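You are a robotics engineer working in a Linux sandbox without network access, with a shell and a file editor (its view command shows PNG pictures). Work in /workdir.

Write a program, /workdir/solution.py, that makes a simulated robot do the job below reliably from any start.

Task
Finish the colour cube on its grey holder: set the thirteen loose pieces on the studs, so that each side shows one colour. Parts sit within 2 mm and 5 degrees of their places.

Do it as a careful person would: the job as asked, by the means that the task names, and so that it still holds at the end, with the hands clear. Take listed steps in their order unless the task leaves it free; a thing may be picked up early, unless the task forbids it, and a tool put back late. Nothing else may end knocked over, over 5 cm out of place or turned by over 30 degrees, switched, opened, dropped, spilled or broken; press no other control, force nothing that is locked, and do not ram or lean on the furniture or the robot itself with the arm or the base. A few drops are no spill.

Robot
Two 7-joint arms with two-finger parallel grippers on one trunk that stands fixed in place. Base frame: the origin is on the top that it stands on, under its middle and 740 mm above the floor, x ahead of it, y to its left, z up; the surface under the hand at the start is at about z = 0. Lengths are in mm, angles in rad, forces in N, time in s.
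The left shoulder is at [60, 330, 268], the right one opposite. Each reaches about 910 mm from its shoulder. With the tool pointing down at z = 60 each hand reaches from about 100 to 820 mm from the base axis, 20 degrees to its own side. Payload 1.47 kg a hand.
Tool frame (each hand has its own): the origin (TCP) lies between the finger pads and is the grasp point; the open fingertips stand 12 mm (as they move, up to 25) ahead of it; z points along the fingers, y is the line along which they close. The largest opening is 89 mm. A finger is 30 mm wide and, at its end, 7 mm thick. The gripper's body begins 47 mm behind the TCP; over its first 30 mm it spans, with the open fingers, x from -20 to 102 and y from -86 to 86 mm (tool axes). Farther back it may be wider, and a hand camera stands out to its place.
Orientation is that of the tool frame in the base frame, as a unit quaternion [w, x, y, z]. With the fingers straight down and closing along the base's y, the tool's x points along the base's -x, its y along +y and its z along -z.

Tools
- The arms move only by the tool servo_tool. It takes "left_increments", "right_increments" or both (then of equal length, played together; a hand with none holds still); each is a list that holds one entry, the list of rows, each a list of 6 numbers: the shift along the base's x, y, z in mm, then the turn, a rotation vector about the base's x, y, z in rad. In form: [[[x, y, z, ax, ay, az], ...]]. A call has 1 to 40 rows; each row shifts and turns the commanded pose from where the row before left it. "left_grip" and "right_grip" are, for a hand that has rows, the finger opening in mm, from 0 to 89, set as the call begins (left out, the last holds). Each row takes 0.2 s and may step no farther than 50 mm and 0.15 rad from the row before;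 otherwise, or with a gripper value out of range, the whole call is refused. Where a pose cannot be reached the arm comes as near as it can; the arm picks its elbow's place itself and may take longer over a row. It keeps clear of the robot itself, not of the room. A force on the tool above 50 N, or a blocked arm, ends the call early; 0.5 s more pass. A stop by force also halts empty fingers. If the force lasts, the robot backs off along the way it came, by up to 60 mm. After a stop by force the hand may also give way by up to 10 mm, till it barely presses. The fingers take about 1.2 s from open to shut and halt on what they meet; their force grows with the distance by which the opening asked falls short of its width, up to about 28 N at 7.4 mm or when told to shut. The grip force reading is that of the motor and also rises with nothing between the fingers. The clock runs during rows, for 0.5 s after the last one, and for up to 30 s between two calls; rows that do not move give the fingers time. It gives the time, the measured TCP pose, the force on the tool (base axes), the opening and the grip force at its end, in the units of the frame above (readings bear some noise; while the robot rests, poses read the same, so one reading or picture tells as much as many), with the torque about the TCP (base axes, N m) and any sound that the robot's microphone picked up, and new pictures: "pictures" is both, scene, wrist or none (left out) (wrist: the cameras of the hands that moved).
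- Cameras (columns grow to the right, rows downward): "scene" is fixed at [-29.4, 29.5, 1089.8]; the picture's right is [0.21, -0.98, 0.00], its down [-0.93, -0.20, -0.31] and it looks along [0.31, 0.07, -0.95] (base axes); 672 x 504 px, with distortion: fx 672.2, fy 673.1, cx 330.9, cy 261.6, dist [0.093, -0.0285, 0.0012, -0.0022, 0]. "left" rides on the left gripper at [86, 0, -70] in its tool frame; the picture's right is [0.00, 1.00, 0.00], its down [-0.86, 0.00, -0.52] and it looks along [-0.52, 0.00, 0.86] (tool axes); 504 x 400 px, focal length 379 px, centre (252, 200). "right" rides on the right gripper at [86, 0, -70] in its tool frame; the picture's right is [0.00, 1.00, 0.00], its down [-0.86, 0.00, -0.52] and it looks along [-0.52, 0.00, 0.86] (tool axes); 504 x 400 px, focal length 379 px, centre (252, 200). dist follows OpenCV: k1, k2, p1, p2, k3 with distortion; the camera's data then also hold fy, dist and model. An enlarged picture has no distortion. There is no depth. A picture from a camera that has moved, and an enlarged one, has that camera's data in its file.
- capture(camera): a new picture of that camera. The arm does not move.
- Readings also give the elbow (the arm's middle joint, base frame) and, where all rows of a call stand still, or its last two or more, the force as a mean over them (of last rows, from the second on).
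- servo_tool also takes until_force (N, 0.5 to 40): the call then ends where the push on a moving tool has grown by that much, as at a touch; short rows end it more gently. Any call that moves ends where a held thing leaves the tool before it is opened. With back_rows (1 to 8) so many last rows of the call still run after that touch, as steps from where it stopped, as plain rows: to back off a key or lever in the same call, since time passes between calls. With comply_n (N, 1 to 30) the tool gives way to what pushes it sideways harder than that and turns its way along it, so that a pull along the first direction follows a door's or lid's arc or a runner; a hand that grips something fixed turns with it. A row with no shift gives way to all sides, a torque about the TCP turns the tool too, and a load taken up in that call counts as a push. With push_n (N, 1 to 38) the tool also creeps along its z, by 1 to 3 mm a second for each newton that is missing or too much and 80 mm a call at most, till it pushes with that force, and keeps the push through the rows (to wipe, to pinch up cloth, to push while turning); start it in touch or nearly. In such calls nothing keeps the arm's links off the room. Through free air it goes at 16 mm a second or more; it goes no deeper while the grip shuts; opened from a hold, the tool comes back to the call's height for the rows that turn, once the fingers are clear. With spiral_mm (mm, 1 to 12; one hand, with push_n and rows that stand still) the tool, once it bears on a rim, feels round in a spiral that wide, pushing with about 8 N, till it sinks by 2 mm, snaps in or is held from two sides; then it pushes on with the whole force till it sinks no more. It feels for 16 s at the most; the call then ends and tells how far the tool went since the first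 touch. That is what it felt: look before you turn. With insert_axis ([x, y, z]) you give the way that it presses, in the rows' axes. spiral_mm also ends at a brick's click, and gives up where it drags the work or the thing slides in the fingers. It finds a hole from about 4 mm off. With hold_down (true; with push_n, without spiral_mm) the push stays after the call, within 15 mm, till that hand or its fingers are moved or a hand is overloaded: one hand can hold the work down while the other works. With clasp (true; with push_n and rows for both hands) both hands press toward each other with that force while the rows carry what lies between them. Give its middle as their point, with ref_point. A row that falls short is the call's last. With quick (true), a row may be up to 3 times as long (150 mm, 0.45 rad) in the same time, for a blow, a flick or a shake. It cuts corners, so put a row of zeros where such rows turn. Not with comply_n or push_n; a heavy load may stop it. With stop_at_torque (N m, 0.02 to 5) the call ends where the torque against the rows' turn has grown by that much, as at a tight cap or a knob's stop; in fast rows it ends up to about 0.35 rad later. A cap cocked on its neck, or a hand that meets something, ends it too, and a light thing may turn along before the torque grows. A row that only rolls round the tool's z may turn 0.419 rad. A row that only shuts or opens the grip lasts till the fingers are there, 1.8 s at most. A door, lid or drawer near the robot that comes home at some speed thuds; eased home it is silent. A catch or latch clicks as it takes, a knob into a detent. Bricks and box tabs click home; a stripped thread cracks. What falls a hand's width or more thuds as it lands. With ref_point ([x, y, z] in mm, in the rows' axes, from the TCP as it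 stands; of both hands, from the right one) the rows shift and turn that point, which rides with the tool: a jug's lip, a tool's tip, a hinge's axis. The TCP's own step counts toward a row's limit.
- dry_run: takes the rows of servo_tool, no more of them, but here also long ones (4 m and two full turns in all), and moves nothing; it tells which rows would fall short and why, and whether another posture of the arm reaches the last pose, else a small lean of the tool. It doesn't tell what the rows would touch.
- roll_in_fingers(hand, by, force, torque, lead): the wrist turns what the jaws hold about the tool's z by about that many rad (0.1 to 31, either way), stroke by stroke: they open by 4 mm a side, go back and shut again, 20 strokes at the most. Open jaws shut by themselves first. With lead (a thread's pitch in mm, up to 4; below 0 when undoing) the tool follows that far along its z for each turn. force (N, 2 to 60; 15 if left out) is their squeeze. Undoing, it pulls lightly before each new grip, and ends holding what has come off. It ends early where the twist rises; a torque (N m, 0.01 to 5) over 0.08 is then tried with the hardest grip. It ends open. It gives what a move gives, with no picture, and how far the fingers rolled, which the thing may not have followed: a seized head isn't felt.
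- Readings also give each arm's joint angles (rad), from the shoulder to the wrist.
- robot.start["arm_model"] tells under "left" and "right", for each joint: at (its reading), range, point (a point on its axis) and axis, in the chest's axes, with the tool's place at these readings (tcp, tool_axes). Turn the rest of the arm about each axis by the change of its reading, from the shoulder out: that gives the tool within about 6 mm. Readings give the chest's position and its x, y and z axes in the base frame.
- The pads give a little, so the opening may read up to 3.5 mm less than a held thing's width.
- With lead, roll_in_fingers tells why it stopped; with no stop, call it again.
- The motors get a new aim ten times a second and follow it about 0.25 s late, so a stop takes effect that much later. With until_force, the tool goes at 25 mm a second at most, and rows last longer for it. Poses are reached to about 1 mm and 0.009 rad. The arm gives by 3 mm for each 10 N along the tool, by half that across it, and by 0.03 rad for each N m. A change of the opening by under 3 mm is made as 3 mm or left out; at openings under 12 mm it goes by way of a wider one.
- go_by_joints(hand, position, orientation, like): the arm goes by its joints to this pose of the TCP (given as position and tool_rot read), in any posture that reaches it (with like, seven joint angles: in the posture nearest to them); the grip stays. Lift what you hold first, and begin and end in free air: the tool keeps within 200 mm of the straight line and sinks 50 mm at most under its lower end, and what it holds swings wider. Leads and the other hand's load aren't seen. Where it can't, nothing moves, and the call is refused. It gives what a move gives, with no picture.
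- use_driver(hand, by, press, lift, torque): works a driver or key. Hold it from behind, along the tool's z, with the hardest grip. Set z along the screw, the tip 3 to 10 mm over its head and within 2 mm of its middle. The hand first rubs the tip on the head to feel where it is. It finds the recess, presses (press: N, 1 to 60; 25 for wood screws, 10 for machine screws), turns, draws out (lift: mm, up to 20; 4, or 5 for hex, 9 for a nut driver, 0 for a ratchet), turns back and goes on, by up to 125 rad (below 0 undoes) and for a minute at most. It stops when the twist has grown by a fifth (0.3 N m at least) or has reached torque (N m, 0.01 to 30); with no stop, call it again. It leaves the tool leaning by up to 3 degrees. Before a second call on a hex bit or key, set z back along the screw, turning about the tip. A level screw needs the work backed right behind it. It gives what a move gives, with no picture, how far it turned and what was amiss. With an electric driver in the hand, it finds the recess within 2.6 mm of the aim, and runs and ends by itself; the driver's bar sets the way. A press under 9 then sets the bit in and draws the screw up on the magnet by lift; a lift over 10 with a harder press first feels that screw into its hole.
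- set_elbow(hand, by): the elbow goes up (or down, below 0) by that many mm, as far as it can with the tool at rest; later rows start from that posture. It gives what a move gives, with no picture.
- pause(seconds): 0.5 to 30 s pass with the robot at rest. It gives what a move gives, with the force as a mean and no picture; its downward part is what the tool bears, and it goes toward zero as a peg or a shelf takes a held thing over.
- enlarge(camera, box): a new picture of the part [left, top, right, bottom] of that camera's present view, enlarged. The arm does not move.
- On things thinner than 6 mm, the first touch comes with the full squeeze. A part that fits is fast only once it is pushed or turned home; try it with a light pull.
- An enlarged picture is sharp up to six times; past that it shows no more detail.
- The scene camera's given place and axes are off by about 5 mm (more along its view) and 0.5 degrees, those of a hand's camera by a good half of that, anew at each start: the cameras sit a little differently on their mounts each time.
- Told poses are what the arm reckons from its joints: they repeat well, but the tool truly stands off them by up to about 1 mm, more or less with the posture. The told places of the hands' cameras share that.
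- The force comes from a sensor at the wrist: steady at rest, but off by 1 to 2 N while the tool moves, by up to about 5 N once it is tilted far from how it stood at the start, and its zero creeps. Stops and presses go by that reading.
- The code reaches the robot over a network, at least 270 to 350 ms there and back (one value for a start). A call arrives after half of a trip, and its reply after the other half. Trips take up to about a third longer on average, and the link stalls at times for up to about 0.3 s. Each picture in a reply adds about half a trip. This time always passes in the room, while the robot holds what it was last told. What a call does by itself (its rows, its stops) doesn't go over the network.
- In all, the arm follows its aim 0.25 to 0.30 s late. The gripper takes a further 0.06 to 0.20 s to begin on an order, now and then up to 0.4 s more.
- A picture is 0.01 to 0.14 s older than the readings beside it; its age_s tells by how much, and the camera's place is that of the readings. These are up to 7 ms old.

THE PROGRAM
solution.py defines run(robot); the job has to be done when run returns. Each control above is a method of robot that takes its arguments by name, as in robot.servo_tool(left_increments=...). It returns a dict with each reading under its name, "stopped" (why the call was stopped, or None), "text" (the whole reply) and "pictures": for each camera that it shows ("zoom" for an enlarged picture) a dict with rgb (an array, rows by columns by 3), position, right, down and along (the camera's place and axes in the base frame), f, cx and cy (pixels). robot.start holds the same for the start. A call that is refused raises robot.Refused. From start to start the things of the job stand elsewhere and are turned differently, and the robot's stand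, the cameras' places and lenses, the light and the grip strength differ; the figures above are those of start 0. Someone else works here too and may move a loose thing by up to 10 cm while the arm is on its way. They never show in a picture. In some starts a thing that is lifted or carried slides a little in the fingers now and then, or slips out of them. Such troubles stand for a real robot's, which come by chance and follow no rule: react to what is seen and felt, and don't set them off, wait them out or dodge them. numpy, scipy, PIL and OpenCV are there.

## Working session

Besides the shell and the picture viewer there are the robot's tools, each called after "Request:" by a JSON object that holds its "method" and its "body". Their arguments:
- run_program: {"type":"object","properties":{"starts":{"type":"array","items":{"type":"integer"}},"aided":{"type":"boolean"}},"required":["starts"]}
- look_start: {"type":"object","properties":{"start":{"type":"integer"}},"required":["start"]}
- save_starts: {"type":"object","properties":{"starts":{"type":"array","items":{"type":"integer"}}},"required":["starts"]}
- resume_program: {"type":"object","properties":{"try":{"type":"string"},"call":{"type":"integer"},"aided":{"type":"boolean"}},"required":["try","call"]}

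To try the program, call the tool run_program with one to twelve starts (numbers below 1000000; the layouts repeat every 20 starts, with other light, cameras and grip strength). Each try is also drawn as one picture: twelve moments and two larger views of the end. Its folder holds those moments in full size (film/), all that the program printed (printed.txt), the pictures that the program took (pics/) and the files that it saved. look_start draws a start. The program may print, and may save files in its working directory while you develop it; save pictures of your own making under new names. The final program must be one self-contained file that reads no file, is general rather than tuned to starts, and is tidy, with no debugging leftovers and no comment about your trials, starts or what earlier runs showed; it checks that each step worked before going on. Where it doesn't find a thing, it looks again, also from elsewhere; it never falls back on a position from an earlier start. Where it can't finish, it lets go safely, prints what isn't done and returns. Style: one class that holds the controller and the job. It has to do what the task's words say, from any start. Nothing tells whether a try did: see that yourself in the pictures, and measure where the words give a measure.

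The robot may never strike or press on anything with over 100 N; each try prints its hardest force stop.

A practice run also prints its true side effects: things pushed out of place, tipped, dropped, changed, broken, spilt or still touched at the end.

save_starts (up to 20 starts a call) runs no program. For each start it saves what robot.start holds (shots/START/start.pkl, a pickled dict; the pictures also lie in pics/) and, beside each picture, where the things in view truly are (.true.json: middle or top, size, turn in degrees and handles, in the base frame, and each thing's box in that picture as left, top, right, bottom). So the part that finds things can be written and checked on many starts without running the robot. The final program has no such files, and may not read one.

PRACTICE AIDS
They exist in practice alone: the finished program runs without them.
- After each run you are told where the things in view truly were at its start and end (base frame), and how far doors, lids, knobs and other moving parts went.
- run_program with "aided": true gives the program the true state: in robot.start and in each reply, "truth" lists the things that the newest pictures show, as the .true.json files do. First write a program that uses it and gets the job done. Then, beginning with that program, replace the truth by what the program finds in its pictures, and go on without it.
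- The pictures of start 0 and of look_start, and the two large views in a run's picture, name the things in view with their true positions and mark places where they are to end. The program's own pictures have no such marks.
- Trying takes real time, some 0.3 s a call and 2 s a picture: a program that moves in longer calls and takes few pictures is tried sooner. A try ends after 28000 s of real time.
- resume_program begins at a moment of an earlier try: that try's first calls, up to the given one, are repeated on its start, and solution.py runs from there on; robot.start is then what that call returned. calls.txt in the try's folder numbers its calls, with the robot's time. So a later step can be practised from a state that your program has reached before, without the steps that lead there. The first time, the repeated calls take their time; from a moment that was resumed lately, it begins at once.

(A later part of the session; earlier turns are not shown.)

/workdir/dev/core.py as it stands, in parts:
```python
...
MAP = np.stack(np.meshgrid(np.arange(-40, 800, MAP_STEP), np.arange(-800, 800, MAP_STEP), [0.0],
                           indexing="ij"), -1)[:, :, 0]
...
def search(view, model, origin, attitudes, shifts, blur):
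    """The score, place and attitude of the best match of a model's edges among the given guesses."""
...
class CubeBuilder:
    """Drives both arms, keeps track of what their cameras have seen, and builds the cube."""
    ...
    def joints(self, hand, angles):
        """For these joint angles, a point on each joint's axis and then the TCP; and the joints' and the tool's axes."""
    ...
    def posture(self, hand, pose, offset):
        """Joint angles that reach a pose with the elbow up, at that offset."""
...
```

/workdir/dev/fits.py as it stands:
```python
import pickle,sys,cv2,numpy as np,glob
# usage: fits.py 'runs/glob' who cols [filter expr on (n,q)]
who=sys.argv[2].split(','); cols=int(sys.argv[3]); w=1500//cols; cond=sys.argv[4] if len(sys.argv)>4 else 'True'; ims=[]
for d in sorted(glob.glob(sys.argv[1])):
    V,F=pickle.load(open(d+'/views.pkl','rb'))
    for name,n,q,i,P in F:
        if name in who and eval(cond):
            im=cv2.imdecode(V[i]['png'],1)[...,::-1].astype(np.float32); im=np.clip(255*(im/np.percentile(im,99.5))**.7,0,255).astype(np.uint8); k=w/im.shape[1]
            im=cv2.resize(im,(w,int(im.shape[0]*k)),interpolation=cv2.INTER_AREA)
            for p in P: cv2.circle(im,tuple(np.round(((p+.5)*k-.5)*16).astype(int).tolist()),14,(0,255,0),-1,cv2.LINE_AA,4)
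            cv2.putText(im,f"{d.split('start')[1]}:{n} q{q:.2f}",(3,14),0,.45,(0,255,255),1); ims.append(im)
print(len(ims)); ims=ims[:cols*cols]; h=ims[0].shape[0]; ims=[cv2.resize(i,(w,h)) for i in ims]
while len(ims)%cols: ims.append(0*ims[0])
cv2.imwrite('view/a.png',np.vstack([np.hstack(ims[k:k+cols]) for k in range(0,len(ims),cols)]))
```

Request:
{"method": "run_program", "body": {"starts": [1,9,11,3,7,10,16,0], "aided": true}}

```text
start 1: the program ran to its end; ended at 780 s after 453 calls; force stops 0; side effects: none; picture: runs/012_start1/film.png
truly, at the start (base frame, mm): studded piece middle [340.0, 265.0, 17.0], turned 178.0 degrees; studded piece middle [330.0, -11.0, 17.0], turned 61.0 degrees; studded piece middle [175.0, -422.0, 17.0], turned 75.0 degrees; studded piece middle [249.0, 88.0, 17.0], turned -123.0 degrees; plain piece middle [202.0, -199.0, 12.0], turned 145.0 degrees; edge piece middle [252.0, -36.0, 12.0], turned 75.0 degrees; edge piece middle [428.0, 18.0, 12.0], turned -134.0 degrees; edge piece middle [346.0, -466.0, 12.0], turned -174.0 degrees; edge piece middle [476.0, -132.0, 12.0], turned 59.0 degrees; corner piece middle [349.0, -259.0, 12.0], turned -40.0 degrees; corner piece middle [306.0, 136.0, 12.0], turned 169.0 degrees; corner piece middle [282.0, -180.0, 12.0], turned 5.0 degrees; corner piece middle [191.0, -291.0, 12.0], turned -159.0 degrees; tennis ball middle [532.0, 159.0, 33.0], turned 108.0 degrees; cube leaflet middle [633.0, -110.0, 133.0], turned -90.0 degrees
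truly, at the end (base frame, mm): studded piece middle [364.0, -85.0, 59.0], turned -90.0 degrees; studded piece middle [364.0, -135.0, 59.0], turned -90.0 degrees; studded piece middle [314.0, -135.0, 59.0], turned -90.0 degrees; studded piece middle [314.0, -85.0, 59.0], turned -89.0 degrees; plain piece middle [339.0, -110.0, 80.0], turned -180.0 degrees; edge piece middle [364.0, -110.0, 80.0], turned -90.0 degrees; edge piece middle [314.0, -110.0, 80.0], turned -90.0 degrees; edge piece middle [339.0, -85.0, 80.0], turned -90.0 degrees; edge piece middle [339.0, -135.0, 80.0], turned -90.0 degrees; corner piece middle [364.0, -85.0, 80.0], turned -90.0 degrees; corner piece middle [364.0, -135.0, 80.0], turned -90.0 degrees; corner piece middle [314.0, -135.0, 80.0], turned -90.0 degrees; corner piece middle [314.0, -85.0, 80.0], turned -90.0 degrees; tennis ball middle [532.0, 159.0, 33.0], turned 108.0 degrees; cube leaflet middle [633.0, -110.0, 133.0], turned -90.0 degrees
[220 365] set_down [331.5  51.6  87.1] True
[229 384] inhand (0, 0, 2) 2 (array([ 3.4,  0.3, -2.6]), 1.6) 0.77 plai [ -1.2   0.1 -29.9] yaw -90.0 tilt 0
[233 389] inhand (0, 0, 2) 2 (array([-3.2, -0.4,  2.8]), -0.5) 1.0 plai [ -1.5  -0.5 -30.1] yaw -90.0 tilt 0
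[235 392] inhand (0, 0, 2) 2 (array([ 5.9,  0. , -5.5]), 5.0) 0.67 plai [ -1.3   0.  -30.3] yaw -90.0 tilt 0
[235 392] place (0, 0, 2) False
[243 407] set_down [332.   51.9  87.6] True
[398 674] pick ((-1, -1, 2), 'right', 2, (0, 0)) [ 283.1 -184.6   33.8] True
[404 687] set_down [ 335.6 -284.    79.1] True
[453 780] END open [] pics 125 real 686

start 9: the program ran to its end; ended at 622 s after 345 calls; force stops 0; side effects: none; picture: runs/012_start9/film.png
truly, at the start (base frame, mm): studded piece middle [359.0, 45.0, 17.0], turned 36.0 degrees; studded piece middle [194.0, -336.0, 17.0], turned -58.0 degrees; studded piece middle [417.0, -154.0, 17.0], turned 158.0 degrees; studded piece middle [86.0, -163.0, 17.0], turned -118.0 degrees; plain piece middle [364.0, -299.0, 12.0], turned 111.0 degrees; edge piece middle [268.0, 130.0, 12.0], turned 119.0 degrees; edge piece middle [431.0, 23.0, 12.0], turned 62.0 degrees; edge piece middle [302.0, -292.0, 12.0], turned 149.0 degrees; edge piece middle [149.0, -88.0, 12.0], turned -13.0 degrees; corner piece middle [388.0, -98.0, 12.0], turned -140.0 degrees; corner piece middle [78.0, -68.0, 12.0], turned -56.0 degrees; corner piece middle [188.0, -242.0, 12.0], turned 47.0 degrees; corner piece middle [329.0, -209.0, 12.0], turned -124.0 degrees; tennis ball middle [514.0, 151.0, 33.0], turned 118.0 degrees; cube leaflet middle [583.0, -155.0, 133.0], turned -91.0 degrees
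truly, at the end (base frame, mm): studded piece middle [314.0, -85.0, 59.0], turned -89.0 degrees; studded piece middle [314.0, -135.0, 59.0], turned -90.0 degrees; studded piece middle [264.0, -135.0, 59.0], turned -90.0 degrees; studded piece middle [264.0, -85.0, 59.0], turned -90.0 degrees; plain piece middle [289.0, -110.0, 80.0], turned -180.0 degrees; edge piece middle [314.0, -110.0, 80.0], turned -90.0 degrees; edge piece middle [264.0, -110.0, 80.0], turned -90.0 degrees; edge piece middle [289.0, -85.0, 80.0], turned -91.0 degrees; edge piece middle [289.0, -135.0, 80.0], turned -90.0 degrees; corner piece middle [388.0, -98.0, 12.0], turned -140.0 degrees; corner piece middle [78.0, -68.0, 12.0], turned -56.0 degrees; corner piece middle [188.0, -242.0, 12.0], turned 47.0 degrees; corner piece middle [329.0, -209.0, 12.0], turned -124.0 degrees; cube leaflet middle [583.0, -155.0, 133.0], turned -91.0 degrees; tennis ball middle [514.0, 151.0, 33.0], turned 118.0 degrees
[185 320] set_down [ 263.  -359.8   74.5] True
[217 378] inhand (0, 0, 2) 2 (array([ 4.7,  0.6, -4.4]), 2.2) 0.8 plai [ -0.3   0.2 -29.4] yaw -90.0 tilt 0
[217 378] place (0, 0, 2) False
[223 394] set_down [ 283.9 -380.6   87.2] True
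[256 458] pick ((1, 0, 2), 'left', 0, None) [264.6 127.2  41.5] None
[266 477] inhand (1, 0, 2) 2 (array([ 2.5, -0.1, -1. ]), 1.1) 0.9 edge [ -4.7  -0.4 -29.6] yaw -90.0 tilt 1
[342 615] check (0, -1, 2) False edge [-0.6 -0.3 -0.5] yaw -90.0 tilt 0
[342 615] EXC not seated
[345 622] END open [(0, -1, 2), (1, 1, 2), (1, -1, 2), (-1, -1, 2), (-1, 1, 2)] pics 106 real 556

start 11: the program ran to its end; ended at 531 s after 334 calls; force stops 0; side effects: none; picture: runs/012_start11/film.png
truly, at the start (base frame, mm): studded piece middle [350.0, 322.0, 17.0], turned -142.0 degrees; studded piece middle [387.0, -132.0, 17.0], turned -8.0 degrees; studded piece middle [347.0, -228.0, 17.0], turned -82.0 degrees; studded piece middle [160.0, 31.0, 17.0], turned -90.0 degrees; edge piece middle [163.0, 80.0, 12.0], turned -116.0 degrees; edge piece middle [377.0, -82.0, 12.0], turned -85.0 degrees; edge piece middle [276.0, -193.0, 12.0], turned -106.0 degrees; corner piece middle [226.0, 76.0, 12.0], turned -124.0 degrees; corner piece middle [56.0, 180.0, 12.0], turned 147.0 degrees; corner piece middle [354.0, 44.0, 12.0], turned 124.0 degrees; corner piece middle [355.0, -182.0, 12.0], turned -18.0 degrees; cube leaflet middle [533.0, -60.0, 133.0], turned -90.0 degrees; tennis ball middle [432.0, 244.0, 33.0], turned 92.0 degrees
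truly, at the end (base frame, mm): studded piece middle [264.0, -35.0, 59.0], turned -89.0 degrees; studded piece middle [264.0, -85.0, 59.0], turned -90.0 degrees; studded piece middle [214.0, -85.0, 59.0], turned -90.0 degrees; studded piece middle [214.0, -35.0, 59.0], turned -90.0 degrees; plain piece middle [239.0, -60.0, 80.0], turned 0.0 degrees; edge piece middle [264.0, -60.0, 80.0], turned -91.0 degrees; edge piece middle [214.0, -60.0, 80.0], turned -90.0 degrees; edge piece middle [239.0, -35.0, 80.0], turned -89.0 degrees; edge piece middle [239.0, -85.0, 80.0], turned -90.0 degrees; corner piece middle [226.0, 76.0, 12.0], turned -124.0 degrees; corner piece middle [56.0, 180.0, 12.0], turned 147.0 degrees; corner piece middle [354.0, 44.0, 12.0], turned 124.0 degrees; corner piece middle [355.0, -182.0, 12.0], turned -18.0 degrees; tennis ball middle [432.0, 244.0, 33.0], turned 92.0 degrees; cube leaflet middle [533.0, -60.0, 133.0], turned -90.0 degrees
[205 326] STOP ['move', 'travel', 'place'] [287.0, -231.0, 85.6] stopped in row 11 (right hand): the held thing left the tool; the comm
[205 326] place (0, 0, 2) False
[206 327] lose [ 286.9 -230.5  145.2] None
[331 524] check (0, -1, 2) False edge [-1.2 -0.8 -0.5] yaw -90.0 tilt 0
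[331 524] EXC not seated
[334 530] END open [(0, -1, 2), (1, 1, 2), (1, -1, 2), (-1, -1, 2), (-1, 1, 2)] pics 119 real 491

start 3: the program ran to its end; ended at 864 s after 523 calls; force stops 0; side effects: none; picture: runs/012_start3/film.png
truly, at the start (base frame, mm): studded piece middle [191.0, 96.0, 17.0], turned 31.0 degrees; studded piece middle [238.0, -135.0, 17.0], turned 40.0 degrees; studded piece middle [307.0, 243.0, 17.0], turned 140.0 degrees; plain piece middle [384.0, -109.0, 12.0], turned -79.0 degrees; edge piece middle [457.0, -7.0, 12.0], turned 103.0 degrees; edge piece middle [244.0, -59.0, 12.0], turned 50.0 degrees; edge piece middle [386.0, -178.0, 12.0], turned -126.0 degrees; edge piece middle [256.0, 95.0, 12.0], turned -24.0 degrees; corner piece middle [352.0, -296.0, 12.0], turned -107.0 degrees; corner piece middle [413.0, 143.0, 12.0], turned 48.0 degrees; corner piece middle [435.0, -203.0, 12.0], turned -58.0 degrees; corner piece middle [411.0, -26.0, 12.0], turned 21.0 degrees; cube leaflet middle [617.0, -69.0, 133.0], turned -94.0 degrees; tennis ball middle [489.0, 322.0, 33.0], turned 77.0 degrees
truly, at the end (base frame, mm): studded piece middle [364.0, 15.0, 59.0], turned -90.0 degrees; studded piece middle [364.0, -35.0, 59.0], turned -90.0 degrees; studded piece middle [314.0, -35.0, 59.0], turned -90.0 degrees; studded piece middle [314.0, 15.0, 59.0], turned -90.0 degrees; plain piece middle [339.0, -10.0, 80.0], turned 90.0 degrees; edge piece middle [364.0, -10.0, 80.0], turned -90.0 degrees; edge piece middle [314.0, -10.0, 80.0], turned -90.0 degrees; edge piece middle [339.0, 15.0, 80.0], turned -90.0 degrees; edge piece middle [339.0, -35.0, 80.0], turned -90.0 degrees; corner piece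 middle [364.0, 15.0, 80.0], turned -90.0 degrees; corner piece middle [364.0, -35.0, 80.0], turned -90.0 degrees; corner piece middle [314.0, -35.0, 80.0], turned -90.0 degrees; corner piece middle [411.0, -26.0, 12.0], turned 21.0 degrees; tennis ball middle [489.0, 322.0, 33.0], turned 77.0 degrees; fan motor middle [419.0, -590.0, 11.0], turned -90.0 degrees
[193 306] set_down [332.2 148.8  87.3] True
[225 365] pick ((-1, 1, 1), 'left', 2, None) [307.8 243.1  42.1] False
[276 434] pick (None, 'left', 2, (0, 0)) [343.7 278.8  34.7] True
[282 446] set_down [335.6 169.3  83.3] True
[314 495] place (-1, 1, 1) False
[320 507] set_down [332.8 172.2  87.7] True
[351 565] inhand (0, 0, 2) 1 (array([ 2.5, -0.2, -1.9]), 0.8) 0.95 plai [  0.7   0.4 -29.4] yaw 90.0 tilt 0
[520 856] EXC gave up on (-1, 1, 2)
[523 864] END open [(-1, 1, 2)] pics 166 real 769

start 7: the program ran to its end; ended at 892 s after 518 calls; force stops 0; side effects: none; picture: runs/012_start7/film.png
truly, at the start (base frame, mm): studded piece middle [103.0, 25.0, 17.0], turned 127.0 degrees; studded piece middle [349.0, -147.0, 17.0], turned -35.0 degrees; studded piece middle [418.0, -252.0, 17.0], turned -12.0 degrees; studded piece middle [376.0, -80.0, 17.0], turned -86.0 degrees; plain piece middle [310.0, -70.0, 12.0], turned 34.0 degrees; edge piece middle [367.0, 172.0, 12.0], turned -113.0 degrees; edge piece middle [434.0, -105.0, 12.0], turned 116.0 degrees; edge piece middle [238.0, 158.0, 12.0], turned 130.0 degrees; corner piece middle [317.0, 222.0, 12.0], turned -24.0 degrees; corner piece middle [437.0, 67.0, 12.0], turned -66.0 degrees; corner piece middle [226.0, -85.0, 12.0], turned -54.0 degrees; cube leaflet middle [580.0, 47.0, 133.0], turned -89.0 degrees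; tennis ball middle [504.0, 375.0, 33.0], turned 55.0 degrees
truly, at the end (base frame, mm): studded piece middle [314.0, 65.0, 59.0], turned -90.0 degrees; studded piece middle [314.0, 15.0, 59.0], turned -90.0 degrees; studded piece middle [264.0, 15.0, 59.0], turned -90.0 degrees; studded piece middle [264.0, 65.0, 59.0], turned -90.0 degrees; plain piece middle [289.0, 40.0, 80.0], turned 180.0 degrees; edge piece middle [314.0, 40.0, 80.0], turned -90.0 degrees; edge piece middle [264.0, 40.0, 80.0], turned -90.0 degrees; edge piece middle [289.0, 65.0, 80.0], turned -90.0 degrees; edge piece middle [289.0, 15.0, 80.0], turned -90.0 degrees; corner piece middle [314.0, 65.0, 80.0], turned -90.0 degrees; corner piece middle [314.0, 15.0, 80.0], turned -89.0 degrees; corner piece middle [264.0, 15.0, 80.0], turned -90.0 degrees; corner piece middle [264.0, 65.0, 80.0], turned -89.0 degrees; tennis ball middle [504.0, 375.0, 33.0], turned 55.0 degrees; fan motor middle [369.0, -540.0, 11.0], turned -90.0 degrees; fan shell middle [247.0, -560.0, 11.0], turned -87.0 degrees
[267 454] inhand (0, 0, 2) 2 (array([ 4.5,  0.9, -4.4]), 2.7) 0.73 plai [  0.8   0.9 -30.3] yaw -90.0 tilt 0
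[267 454] place (0, 0, 2) False
[273 468] set_down [ 308.2 -139.4   87.9] True
[292 507] inhand (0, 0, 2) 3 (array([ 4.5,  0.4, -4.7]), 2.8) 0.68 plai [ -0.6   0.6 -29.4] yaw -90.0 tilt 0
[292 507] place (0, 0, 2) False
[298 521] set_down [ 308.7 -139.    87.7] True
[495 859] inhand (-1, 1, 2) 1 None 0.87 corn [  0.    0.9 -30.1] yaw -90.0 tilt 0
[501 867] inhand (-1, 1, 2) 1 None 0.86 corn [ -0.8   1.1 -30.8] yaw -90.0 tilt 0
[518 892] END open [] pics 158 real 769

start 10: the program ran to its end; ended at 1045 s after 578 calls; force stops 0; side effects: none; picture: runs/012_start10/film.png
truly, at the start (base frame, mm): studded piece middle [126.0, 167.0, 17.0], turned -158.0 degrees; studded piece middle [394.0, -171.0, 17.0], turned 70.0 degrees; studded piece middle [145.0, 62.0, 17.0], turned 99.0 degrees; studded piece middle [276.0, 138.0, 17.0], turned 127.0 degrees; plain piece middle [224.0, 27.0, 12.0], turned -160.0 degrees; edge piece middle [418.0, 251.0, 12.0], turned 97.0 degrees; edge piece middle [225.0, -246.0, 12.0], turned 167.0 degrees; edge piece middle [328.0, -254.0, 12.0], turned 129.0 degrees; edge piece middle [231.0, 375.0, 12.0], turned -9.0 degrees; corner piece middle [195.0, 180.0, 12.0], turned 137.0 degrees; corner piece middle [167.0, 268.0, 12.0], turned 96.0 degrees; corner piece middle [224.0, -89.0, 12.0], turned 136.0 degrees; corner piece middle [463.0, 1.0, 12.0], turned -165.0 degrees; cube leaflet middle [627.0, -8.0, 133.0], turned -88.0 degrees; tennis ball middle [509.0, 385.0, 33.0], turned 93.0 degrees
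truly, at the end (base frame, mm): studded piece middle [364.0, 65.0, 59.0], turned -90.0 degrees; studded piece middle [314.0, 15.0, 59.0], turned -89.0 degrees; studded piece middle [314.0, 65.0, 59.0], turned -90.0 degrees; plain piece middle [339.0, 40.0, 80.0], turned 0.0 degrees; edge piece middle [364.0, 40.0, 80.0], turned -90.0 degrees; edge piece middle [314.0, 40.0, 80.0], turned -90.0 degrees; edge piece middle [339.0, 65.0, 80.0], turned -89.0 degrees; edge piece middle [339.0, 15.0, 80.0], turned -90.0 degrees; corner piece middle [364.0, 65.0, 80.0], turned -90.0 degrees; corner piece middle [364.0, 15.0, 80.0], turned -90.0 degrees; corner piece middle [314.0, 15.0, 80.0], turned -90.0 degrees; corner piece middle [314.0, 65.0, 80.0], turned -89.0 degrees; tennis ball middle [509.0, 385.0, 33.0], turned 93.0 degrees; fan motor middle [419.0, -540.0, 11.0], turned -90.0 degrees; fan shell middle [297.0, -560.0, 11.0], turned -87.0 degrees
[527 957] STOP ['move', 'travel', 'place'] [319.1, 129.9, 119.6] stopped in row 7 (left hand): the held thing left the tool; the comman
[527 957] place (-1, 1, 2) False
[528 958] lose [319.4 129.8 145.6] None
[543 986] inhand (-1, 1, 2) 1 None 0.87 corn [  0.4  -0.3 -30.1] yaw -90.0 tilt 1
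[543 986] place (-1, 1, 2) False
[545 990] STOP ['move', 'travel', 'set_down'] [331.1, -125.7, 84.6] stopped in row 10 (right hand): the held thing left the tool; the comm
[545 990] set_down [ 331.1 -125.7   84.6] False
[546 992] lose [ 331.1 -126.   145.2] None
[578 1045] END open [] pics 156 real 862

start 16: the program ran to its end; ended at 904 s after 529 calls; force stops 0; side effects: none; picture: runs/012_start16/film.png
truly, at the start (base frame, mm): studded piece middle [268.0, 138.0, 17.0], turned 115.0 degrees; studded piece middle [214.0, 141.0, 17.0], turned 134.0 degrees; studded piece middle [393.0, -330.0, 17.0], turned -46.0 degrees; studded piece middle [405.0, 190.0, 17.0], turned 110.0 degrees; plain piece middle [355.0, -210.0, 12.0], turned -1.0 degrees; edge piece middle [369.0, 86.0, 12.0], turned -118.0 degrees; edge piece middle [165.0, -284.0, 12.0], turned -148.0 degrees; edge piece middle [424.0, -242.0, 12.0], turned -58.0 degrees; edge piece middle [269.0, -121.0, 12.0], turned -91.0 degrees; corner piece middle [230.0, 53.0, 12.0], turned -173.0 degrees; corner piece middle [479.0, 109.0, 12.0], turned 105.0 degrees; corner piece middle [463.0, -53.0, 12.0], turned -20.0 degrees; corner piece middle [181.0, 344.0, 12.0], turned 5.0 degrees; cube leaflet middle [625.0, 22.0, 133.0], turned -92.0 degrees; tennis ball middle [557.0, 316.0, 33.0], turned 98.0 degrees
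truly, at the end (base frame, mm): studded piece middle [364.0, 15.0, 59.0], turned -90.0 degrees; studded piece middle [364.0, -35.0, 59.0], turned -90.0 degrees; studded piece middle [314.0, -35.0, 59.0], turned -90.0 degrees; studded piece middle [314.0, 15.0, 59.0], turned -90.0 degrees; plain piece middle [339.0, -10.0, 80.0], turned -180.0 degrees; edge piece middle [364.0, -10.0, 80.0], turned -90.0 degrees; edge piece middle [314.0, -10.0, 80.0], turned -90.0 degrees; edge piece middle [339.0, 15.0, 80.0], turned -90.0 degrees; edge piece middle [339.0, -35.0, 80.0], turned -90.0 degrees; corner piece middle [364.0, 15.0, 80.0], turned -91.0 degrees; corner piece middle [364.0, -35.0, 80.0], turned -91.0 degrees; corner piece middle [314.0, -35.0, 80.0], turned -90.0 degrees; corner piece middle [314.0, 15.0, 80.0], turned -90.0 degrees; tennis ball middle [557.0, 316.0, 33.0], turned 98.0 degrees; fan motor middle [419.0, -590.0, 11.0], turned -90.0 degrees
[360 623] place (0, 1, 2) False
[362 628] STOP ['move', 'travel', 'set_down'] [337.4, -156.4, 85.4] stopped in row 15 (right hand): the held thing left the tool; the comm
[362 628] set_down [ 337.4 -156.4   85.4] False
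[363 629] lose [ 336.6 -156.8  144.4] None
[483 830] pick ((-1, 1, 2), 'right', 3, None) [180.6 342.4  42. ] None
[487 830] pick ((-1, 1, 2), 'right', 0, None) [180.6 342.4  42. ] None
[494 845] pick ((-1, 1, 2), 'left', 3, (-0.35, -0.35)) [191.8 343.5  31.3] True
[500 857] set_down [355.5 158.2  74.1] True
[529 904] END open [] pics 162 real 775

start 0: the program ran to its end; ended at 778 s after 457 calls; force stops 0; side effects: none; picture: runs/012_start0/film.png
truly, at the start (base frame, mm): studded piece middle [311.0, -48.0, 17.0], turned -98.0 degrees; studded piece middle [191.0, 179.0, 17.0], turned -126.0 degrees; studded piece middle [395.0, -46.0, 17.0], turned -90.0 degrees; studded piece middle [199.0, 258.0, 17.0], turned -97.0 degrees; plain piece middle [158.0, -17.0, 12.0], turned 147.0 degrees; edge piece middle [314.0, 409.0, 12.0], turned 108.0 degrees; edge piece middle [367.0, 215.0, 12.0], turned -174.0 degrees; edge piece middle [445.0, 94.0, 12.0], turned 74.0 degrees; edge piece middle [278.0, 484.0, 12.0], turned 1.0 degrees; corner piece middle [333.0, -193.0, 12.0], turned -87.0 degrees; corner piece middle [206.0, 37.0, 12.0], turned 26.0 degrees; corner piece middle [523.0, -196.0, 12.0], turned -1.0 degrees; corner piece middle [463.0, -14.0, 12.0], turned 169.0 degrees; cube leaflet middle [633.0, 90.0, 133.0], turned -90.0 degrees; tennis ball middle [513.0, 383.0, 33.0], turned 62.0 degrees
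truly, at the end (base frame, mm): studded piece middle [364.0, 115.0, 59.0], turned -90.0 degrees; studded piece middle [364.0, 65.0, 59.0], turned -90.0 degrees; studded piece middle [314.0, 65.0, 59.0], turned -91.0 degrees; studded piece middle [314.0, 115.0, 59.0], turned -90.0 degrees; plain piece middle [339.0, 90.0, 80.0], turned -90.0 degrees; edge piece middle [364.0, 90.0, 80.0], turned -90.0 degrees; edge piece middle [314.0, 90.0, 80.0], turned -91.0 degrees; edge piece middle [339.0, 115.0, 80.0], turned -90.0 degrees; edge piece middle [339.0, 65.0, 80.0], turned -90.0 degrees; corner piece middle [364.0, 115.0, 80.0], turned -91.0 degrees; corner piece middle [364.0, 65.0, 80.0], turned -90.0 degrees; corner piece middle [314.0, 65.0, 80.0], turned -91.0 degrees; corner piece middle [314.0, 115.0, 80.0], turned -90.0 degrees; tennis ball middle [513.0, 383.0, 33.0], turned 62.0 degrees; fan motor middle [419.0, -490.0, 11.0], turned -90.0 degrees; fan shell middle [297.0, -510.0, 11.0], turned -87.0 degrees
[198 323] inhand (-1, 1, 1) 0 None 0.57 stud [  0.6  -0.9 -26.5] yaw -90.0 tilt 1
[199 326] place (-1, 1, 1) False
[205 337] set_down [331.8 -69.   88.3] True
[246 414] inhand (0, 0, 2) 0 (array([-2.5, -0.1,  1.4]), -0.5) 0.94 plai [ -0.8   0.3 -29.9] yaw -90.0 tilt 0
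[248 417] inhand (0, 0, 2) 0 (array([-2.8, -0.1,  1.7]), -0.8) 0.85 plai [ -0.3   0.  -30.5] yaw -90.0 tilt 0
[273 458] inhand (1, 0, 2) 2 (array([ 5.3, -0.7, -5. ]), 3.3) 0.6 edge [ -3.1  -0.3 -30.7] yaw -90.0 tilt 0
[361 615] pick ((1, 1, 2), 'right', 1, None) [ 332.3 -193.9   42. ] False
[365 621] pick ((1, 1, 2), 'right', 0, None) [ 331.1 -192.5   42. ] False
[457 778] END open [] pics 133 real 669
```

```bash
cd /workdir && python3 dev/fits.py 'runs/012_start*' look_in_hand,seated 5 "(d.split('start')[1],n) in [('1',229),('1',233),('1',235),('9',217),('9',266),('9',342),('11',331),('7',267),('7',292),('7',495),('10',543),('0',198),('0',246),('0',273)]"; grep -h "fit seated" runs/012_start9/trace.txt runs/012_start11/trace.txt | cut -c1-120 | tail -19; for s in 1 9 11 3 7 10 16 0; do grep -h " wall [0-9]" runs/012_start$s/trace.txt | awk '{print $NF}' | uniq | tr '\n' ' '; echo "| vetoes $(grep -c veto runs/012_start$s/trace.txt)"; done
```

```text
20
[119 200]    fit seated q 1.0 [314.8 -84.4  55.5] d [ 0.3  0.2 -0. ] [ 0.3 -0.3  0.6]
[144 242]    fit seated q 1.0 [ 313.8 -135.3   55.1] d [-0.3 -0.1 -0.4] [-0.3 -0.3 -0.3]
[168 289]    fit seated q 1.0 [ 264.  -135.9   55.8] d [-0.6 -1.2  0.3] [-1.8 -0.1 -0.4]
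[208 359]    fit seated q 1.0 [263.6 -85.3  55.3] d [-0.9 -0.5 -0.2] [0.1 0.6 0. ]
[254 454]    fit seated q 1.0 [ 290.  -109.9   81.1] d [ 0.5 -0.2  0.6] [0.  0.2 0. ]
[278 499]    fit seated q 1.0 [ 314.6 -109.8   81.1] d [ 0.  -0.1  0.6] [ 0.   0.4 -0. ]
[301 542]    fit seated q 1.0 [ 263.6 -110.2   80.8] d [-0.9 -0.4  0.3] [-0.1 -0.1  0.2]
[322 579]    fit seated q 1.0 [288.9 -83.8  80.8] d [-0.5  0.9  0.2] [-0.2 -0.  -0.6]
[342 615]    fit seated q 0.95 [ 289.3 -136.8   81.3] d [-0.3 -2.1  0.8] [-0.7 -0.1 -0.4]
[133 207]    fit seated q 1.0 [264.2 -34.7  55.2] d [ 0.   0.5 -0.4] [ 0.2 -0.2  0.8]
[155 244]    fit seated q 1.0 [265.2 -84.6  55.3] d [ 0.1 -0.5 -0.3] [-0.3 -0.5  0.1]
[177 279]    fit seated q 1.0 [214.6 -84.2  55.8] d [-0.6  0.2  0.3] [ 0.3  0.  -0.3]
[197 309]    fit seated q 1.0 [214.8 -34.5  55.5] d [-0.1 -0.1 -0. ] [ 0.2  0.1 -0.1]
[243 381]    fit seated q 1.0 [239.8 -58.5  81.2] d [-0.2  0.7  0.7] [-0.5 -0.1  0.2]
[263 412]    fit seated q 1.0 [265.4 -59.5  80.8] d [ 0.4 -0.4  0.3] [0.2 0.1 0.2]
[285 451]    fit seated q 0.98 [213.5 -60.1  80.5] d [-0.7  0.1 -0. ] [-0.2 -0.  -0.1]
[308 488]    fit seated q 1.0 [239.5 -33.7  80.8] d [-0.3  0.5  0.2] [-0.2 -0.2  0.4]
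[331 524]    fit seated q 0.98 [240.1 -86.1  81.3] d [-0.1 -1.9  0.8] [-0.5 -0.2  0.1]
496.0 | vetoes 22
500.0 | vetoes 54
544.0 | vetoes 1
600.0 | vetoes 1
652.0 | vetoes 2
648.0 | vetoes 12
596.0 | vetoes 3
696.0 | vetoes 0
```

View /workdir/view/a.png

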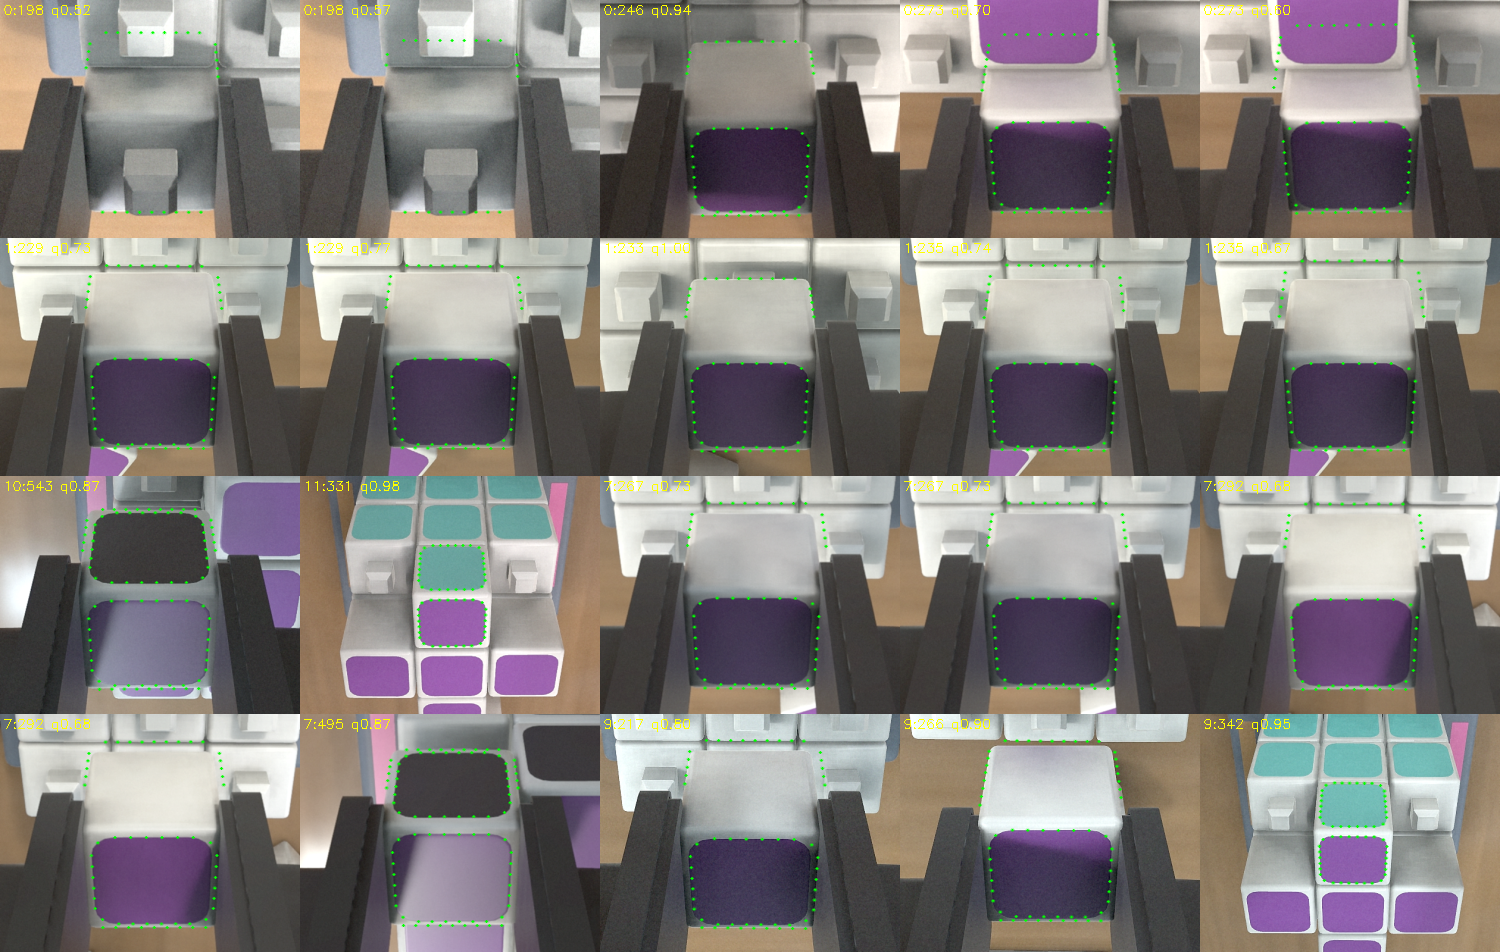

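```bash
cd /workdir && cat > dev/slides.py <<'E'
import re,glob,sys,numpy as np
n=0
for f in sorted(glob.glob(sys.argv[1]+'/trace.txt')):
    for l in open(f):
        if ' inhand ' in l:
            m=re.search(r'([a-z]{4}) \[([^\]]*)\] yaw (\S+) tilt (\S+)',l); v=np.array(m.group(2).split(),float); n+=1
            z=v[2]+(25.5 if m.group(1)=='stud' else 30)
            if abs(z)>1.4 or float(m.group(4))>1: print(f.split('/')[1],l.strip()[:150])
print(n)
E
python3 dev/slides.py 'runs/012_*'; awk -F'[][ ]' '$2>=300 && $2<=314' runs/012_start3/trace.txt | grep -v "fit " | cut -c1-150; awk -F'[][ ]' '$2>=349 && $2<=360' runs/012_start16/trace.txt | grep -v "fit "| cut -c1-150;  awk -F'[][ ]' '$2>=357 && $2<=366' runs/012_start0/trace.txt | cut -c1-150
python3 - <<'E'
import sys,pickle,glob; sys.path.insert(0,'/workdir/dev')
from core import *
np.set_printoptions(precision=2,suppress=True,linewidth=200)
E=[]
for d in sorted(glob.glob('/workdir/runs/012_*')):
    M,free,S=pickle.load(open(d+'/moves.pkl','rb')); S['pictures']=pickle.load(open('/workdir/shots/0/start.pkl','rb'))['pictures']
    me=CubeBuilder(SimpleNamespace(start=S))
    def env(q):
        P,V=me.joints('left',q); return P[3,1]+150*V[3,1]+50*np.linalg.norm(V[3,::2])
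    mx=0
    for m in M:
        if m['hand']=='left': mx=max(mx,env(m['after']))
        if m['name']=='servo_tool' and m['hand']=='left' and not m['stopped'] and len(m['k']['left_increments'][0])>8:
            q=np.array(m['before'])
            for r in m['k']['left_increments'][0]:
                P,V=me.joints('left',q); J=np.c_[np.cross(V[:7],P[7]-P[:7]),200*V[:7]].T
                q=q+np.linalg.lstsq(J,np.r_[r[:3],200*np.array(r[3:])],rcond=1e-2)[0]
            E.append((env(m['after'])-env(q),env(m['after'])))
    print(d[-10:],round(mx),end='; ')
E=np.array(E); print(len(E),np.percentile(E[:,0],[0,1,10,50,90,99,100]))
for p in ([184.4,49.4,277],[180.2,48.5,278],[180.7,-30.6,280]): print(env(me.posture('left',np.r_[p,2.0,0],0)))
E
```

```text
012_start0 [300 510] inhand (-1, 0, 2) 2 (array([ 0., -0., -0.]), -0.1) 0.91 edge [  5.4   0.4 -31.5] yaw -90.0 tilt 0
012_start10 [366 669] inhand (1, 1, 2) 1 (array([ 0.4, -0.5,  1.3]), -0.6) 0.91 corn [ -0.8  -1.  -32. ] yaw -90.0 tilt 0
012_start16 [340 592] inhand (-1, 0, 2) 2 (array([ 0.7, -0.3,  1.8]), 0.2) 0.93 edge [  3.8   0.7 -31.8] yaw -90.0 tilt 0
012_start16 [344 598] inhand (-1, 0, 2) 2 (array([ 0.,  0., -0.]), 0.1) 0.91 edge [  3.7   1.2 -32.1] yaw -90.0 tilt 1
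012_start16 [383 667] inhand (0, 1, 2) 0 (array([ 1.1, -0.3, -1. ]), -0.6) 0.84 edge [  1.    0.6 -28.4] yaw -90.0 tilt 0
012_start3 [174 277] inhand (-1, -1, 1) 0 None 0.56 stud [  0.5  -0.6 -25.5] yaw -90.0 tilt 3
012_start3 [176 279] inhand (-1, -1, 1) 0 (array([ 0.4, -0. , -0.4]), -2.6) 0.89 stud [  1.4   0.  -25.4] yaw -90.0 tilt 3
012_start3 [186 292] inhand (-1, -1, 1) 0 None 0.54 stud [  1.1   0.4 -25.6] yaw -90.0 tilt 4
012_start3 [331 528] inhand (-1, 1, 1) 1 (array([ 1.1, -0.2,  0.3]), -0.1) 0.88 stud [  0.2   0.3 -27.3] yaw -90.0 tilt 0
012_start3 [335 533] inhand (-1, 1, 1) 1 (array([-0.1, -0. ,  0.1]), -0.0) 0.84 stud [  0.8   0.8 -27.6] yaw -90.0 tilt 0
012_start3 [487 799] inhand (1, -1, 2) 3 (array([0.2, 0.4, 2.3]), -0.5) 0.93 corn [  0.6   0.8 -32.2] yaw -90.0 tilt 0
012_start3 [491 804] inhand (1, -1, 2) 3 (array([-0.1, -0. ,  0.1]), -0.5) 0.97 corn [  0.7   0.2 -32.2] yaw -90.0 tilt 0
012_start7 [118 201] inhand (1, 1, 1) 2 (array([ 2.5,  0.1, -9.6]), -21.4) 0.85 stud [ -0.5  -0.6 -25.9] yaw -90.0 tilt 3
012_start7 [120 203] inhand (1, 1, 1) 2 (array([ 0.1,  0. , -0.1]), -3.6) 0.88 stud [ -0.8  -0.5 -25.8] yaw -90.0 tilt 3
012_start7 [124 209] inhand (1, 1, 1) 2 None 0.0 stud [ -0.7   0.6 -25.2] yaw -90.0 tilt 4
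012_start9 [130 221] inhand (1, -1, 1) 0 (array([ 0.4, -0. , -0. ]), -0.5) 0.86 stud [ -0.8   0.1 -27.2] yaw -90.0 tilt 0
241
[300 476]    move/go/lower left [313.4, 15.8, 96.5] o 24.3 F [0.0, 0.1, 0.2]  
[301 476] inhand (-1, 1, 1) 1 (array([ 1. , -0. , -1.5]), -0.6) 0.72 stud [  0.6  -0.8 -25.5] yaw -90.0 tilt 0
[302 479]    move/place/fill left [313.1, 16.0, 123.0] o 24.3 F [-0.3, 0.2, -0.2]  
[303 479] inhand (-1, 1, 1) 1 (array([-0.1,  0. ,  0.1]), 0.4) 0.8 stud [  0.9  -1.  -26. ] yaw -90.0 tilt 0
[304 481]    move/go/lower left [311.5, 17.5, 115.7] o 24.3 F [0.0, -0.1, -0.3]  
[305 483]    move/go/lower left [311.7, 17.6, 96.2] o 24.3 F [0.2, 0.2, -0.3]  
[306 484]    move/go/lower left [314.0, 15.4, 96.3] o 24.3 F [0.0, 0.2, 0.2]  
[307 484] inhand (-1, 1, 1) 1 (array([ 1.2,  0. , -1.8]), -0.6) 0.72 stud [  0.   -0.4 -26.3] yaw -90.0 tilt 0
[308 487]    move/place/fill left [313.8, 16.0, 123.8] o 24.3 F [0.1, 0.2, -0.3]  
[309 487] inhand (-1, 1, 1) 1 (array([ 0., -0., -0.]), 0.4) 0.8 stud [  0.2   0.  -25.8] yaw -90.0 tilt 0
[310 488]    move/go/lower left [311.6, 17.9, 115.5] o 24.3 F [-0.1, 0.2, 0.1]  
[311 490]    move/go/lower left [311.9, 17.7, 96.1] o 24.3 F [-0.2, 0.3, 0.1]  
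[312 492]    move/go/lower left [313.9, 16.0, 96.5] o 24.3 F [-0.6, 0.0, -0.1]  
[313 492] inhand (-1, 1, 1) 1 (array([ 1.2,  0.1, -1.8]), -0.6) 0.7 stud [  0.1   0.  -25.5] yaw -90.0 tilt 0
[314 495]    move/place/fill left [314.2, 15.4, 123.7] o 24.3 F [-0.5, -0.1, -0.1]  
[314 495] place (-1, 1, 1) False
[350 608]    move/travel/check right [274.2, -10.8, 144.7] o 88.9 F [0.4, -0.4, -0.3]  
[351 608] check (-1, 0, 2) True edge [-0.   0.5 -0.4] yaw -91.0 tilt 0
[353 613]    move/travel/pick right [419.5, -239.4, 87.0] o 34.3 F [0.4, -0.4, -0.3]  
[354 613]   examine [ 421.1 -242.4   11.7] [ 423.4 -243.2   12.1] ,KK,.,..,UUUU 1.0 edge [ 0.6  1.2 -0.1] yaw -58.0 tilt 0
[355 615]    move/pick/fill right [421.1, -239.8, 64.9] o 34.3 F [0.4, -0.6, -0.1]  
[356 617]    move/pick/fill right [421.5, -239.6, 42.1] o 34.3 F [0.4, -0.5, -0.3]  
[357 619]    grip/pick/fill right [421.6, -239.7, 42.5] o 24.6 F [0.4, -0.6, 0.2]  
[357 619] pick ((0, 1, 2), 'right', 1, None) [ 418.9 -239.    41.7] True
[359 623]    move/travel/place right [339.4, 20.3, 148.3] o 24.6 F [0.4, -0.6, -0.3]  
[360 623] inhand (0, 1, 2) 1 None 0.96 edge [  0.6  -3.3 -30.3] yaw -89.0 tilt 0
[360 623] place (0, 1, 2) False
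[357 607]    move/pick/fill right [330.8, -192.9, 64.9] o 34.8 F [0.1, -0.2, 0.2]  
[358 609]    move/pick/fill right [331.3, -192.7, 41.7] o 34.8 F [0.5, 0.4, 0.2]  
[359 611]    grip/pick/fill right [331.4, -192.7, 41.7] o 9.6 F [0.2, 0.3, 0.2]  
[360 614]    grip/pick/fill right [331.4, -192.7, 41.7] o 34.8 F [0.1, 0.2, 0.2]  
[361 615]    move/pick/fill right [330.6, -193.1, 87.2] o 34.8 F [0.3, -0.1, -0.1]  
[361 615] pick ((1, 1, 2), 'right', 1, None) [ 332.3 -193.9   42. ] False
[363 619]    move/travel/pick right [330.7, -193.6, 86.9] o 34.8 F [0.2, 0.3, -0.2]  
[364 619]   examine [ 331.1 -192.5   12. ] NONE q 0.0 corn [53.9  3.5  0. ] yaw -90.0 tilt 0
[365 621]    move/pick/fill right [331.3, -192.9, 145.4] o 85.2 F [0.1, -0.2, -0.2]  
[365 621] pick ((1, 1, 2), 'right', 0, None) [ 331.1 -192.5   42. ] False
[366 623]    move/swing/survey right [330.9, -193.0, 225.2] o 88.8 F [0.4, 0.0, -0.3]  
012_start0 596; 012_start1 511; 12_start10 685; 12_start11 510; 12_start16 552; 012_start3 599; 012_start7 687; 012_start9 465; 150 [-19.59 -17.63  -6.81  -0.98   2.95  46.05  93.3 ]
546.0618833962216
545.9449891062721
467.80883554237164
```

```bash
cd /workdir && python3 - <<'E'
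import sys,pickle,glob; sys.path.insert(0,'/workdir/dev')
from core import *
np.set_printoptions(precision=2,suppress=True,linewidth=200)
for d in sorted(glob.glob('/workdir/runs/012_*')):
    M,free,S=pickle.load(open(d+'/moves.pkl','rb')); S['pictures']=pickle.load(open('/workdir/shots/0/start.pkl','rb'))['pictures']
    me=CubeBuilder(SimpleNamespace(start=S)); wall=MAP[0,free[0].sum(0)>10,1].max()
    def env(q):
        P,V=me.joints('left',q); return P[3,1]+150*V[3,1]+50*np.linalg.norm(V[3,::2])
    for m in M:
        if m['hand']!='left': continue
        e=0
        if m['name']=='servo_tool' and not m['stopped']:
            q=np.array(m['before'])
            for r in m['k']['left_increments'][0]:
                P,V=me.joints('left',q); J=np.c_[np.cross(V[:7],P[7]-P[:7]),200*V[:7]].T
                q=q+np.linalg.lstsq(J,np.r_[r[:3],200*np.array(r[3:])],rcond=1e-2)[0]
            e=env(m['after'])-env(q)
        if e>22 or (env(m['after'])>wall+5 and m['n']>1):
            print(d[-7:],m['n'],m['who'][:3],'wall',wall,'env',round(env(m['before'])),round(env(m['after'])),'err',round(e),m['pos'],np.array(m['before']),np.array(m['after']))
E
```

```text
start10 335 ['move', 'travel', 'pick'] wall 648.0 env 469 573 err 30 [232.7, 373.2, 87.1] [ 0.28 -0.28  0.39  2.56  0.14  0.84  2.14] [ 0.24 -1.18 -0.74  3.16 -0.74  1.17  0.09]
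start10 337 ['move', 'pick', 'fill'] wall 648.0 env 573 599 err 36 [232.9, 373.7, 65.1] [ 0.24 -1.18 -0.74  3.16 -0.74  1.17  0.09] [ 0.38 -1.25 -1.04  3.16 -1.04  1.24  0.23]
start10 340 ['move', 'swing', 'travel'] wall 648.0 env 604 685 err -1 [233.3, 373.9, 225.3] [ 0.5  -1.39 -1.33  3.15 -1.33  1.38  0.34] [ 0.77 -1.47 -0.59  2.78 -0.6   1.77  0.4 ]
start10 484 ['move', 'travel', 'place'] wall 648.0 env 345 518 err 93 [311.2, 14.8, 149.1] [ 0.45  0.35  0.73  2.31 -0.4   0.61  2.29] [-0.78  0.65  1.78  2.36 -0.73  1.07 -1.68]
start16 150 ['move', 'travel', 'set_down'] wall 596.0 env 483 491 err 28 [304.9, 173.2, 55.1] [ 0.43 -0.11 -0.07  2.81  0.43  0.7  -2.57] [ 0.6  -0.32  0.15  3.14  0.52 -0.03 -0.33]
_start7 127 ['move', 'travel', 'set_down'] wall 652.0 env 485 634 err 62 [236.4, 243.6, 62.4] [ 1.34 -0.18 -0.56  2.52 -0.07  0.81 -2.3 ] [ 0.79 -0.81 -0.56  3.16 -0.57  0.79  0.35]
_start7 130 ['move', 'set_down', 'fill'] wall 652.0 env 632 666 err -3 [235.9, 243.7, 87.4] [ 0.88 -0.71 -0.73  3.16 -0.75  0.69  0.44] [ 0.88 -0.98 -0.62  3.12 -0.61  0.99  0.41]
_start7 132 ['move', 'swing', 'survey'] wall 652.0 env 666 685 err -5 [235.7, 243.6, 225.0] [ 0.88 -0.98 -0.62  3.12 -0.61  0.99  0.41] [ 1.01 -1.17 -0.39  2.8  -0.36  1.48  0.42]
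_start7 141 ['move', 'pick', 'fill'] wall 652.0 env 574 640 err 75 [234.6, 244.4, 64.3] [ 0.47 -0.88 -0.03  3.15 -0.03  0.87 -1.55] [ 0.8  -0.84 -0.58  3.16 -0.59  0.83 -1.21]
_start7 142 ['move', 'pick', 'fill'] wall 652.0 env 640 640 err 22 [235.6, 244.1, 42.6] [ 0.8  -0.84 -0.58  3.16 -0.59  0.83 -1.21] [ 0.91 -0.74 -0.79  3.16 -0.8   0.72 -1.1 ]
_start7 144 ['move', 'swing', 'travel'] wall 652.0 env 640 687 err -8 [234.5, 244.7, 225.3] [ 0.91 -0.74 -0.79  3.16 -0.8   0.72 -1.1 ] [ 1.03 -1.18 -0.41  2.8  -0.38  1.5  -1.13]
_start9 123 ['move', 'travel', 'pick'] wall 500.0 env 441 154 err 23 [192.4, -337.4, 87.7] [-0.29 -0.61  0.2   2.19  0.11  1.55 -0.13] [ 0.99  1.02  0.71  1.09 -0.64  1.23  2.22]
```

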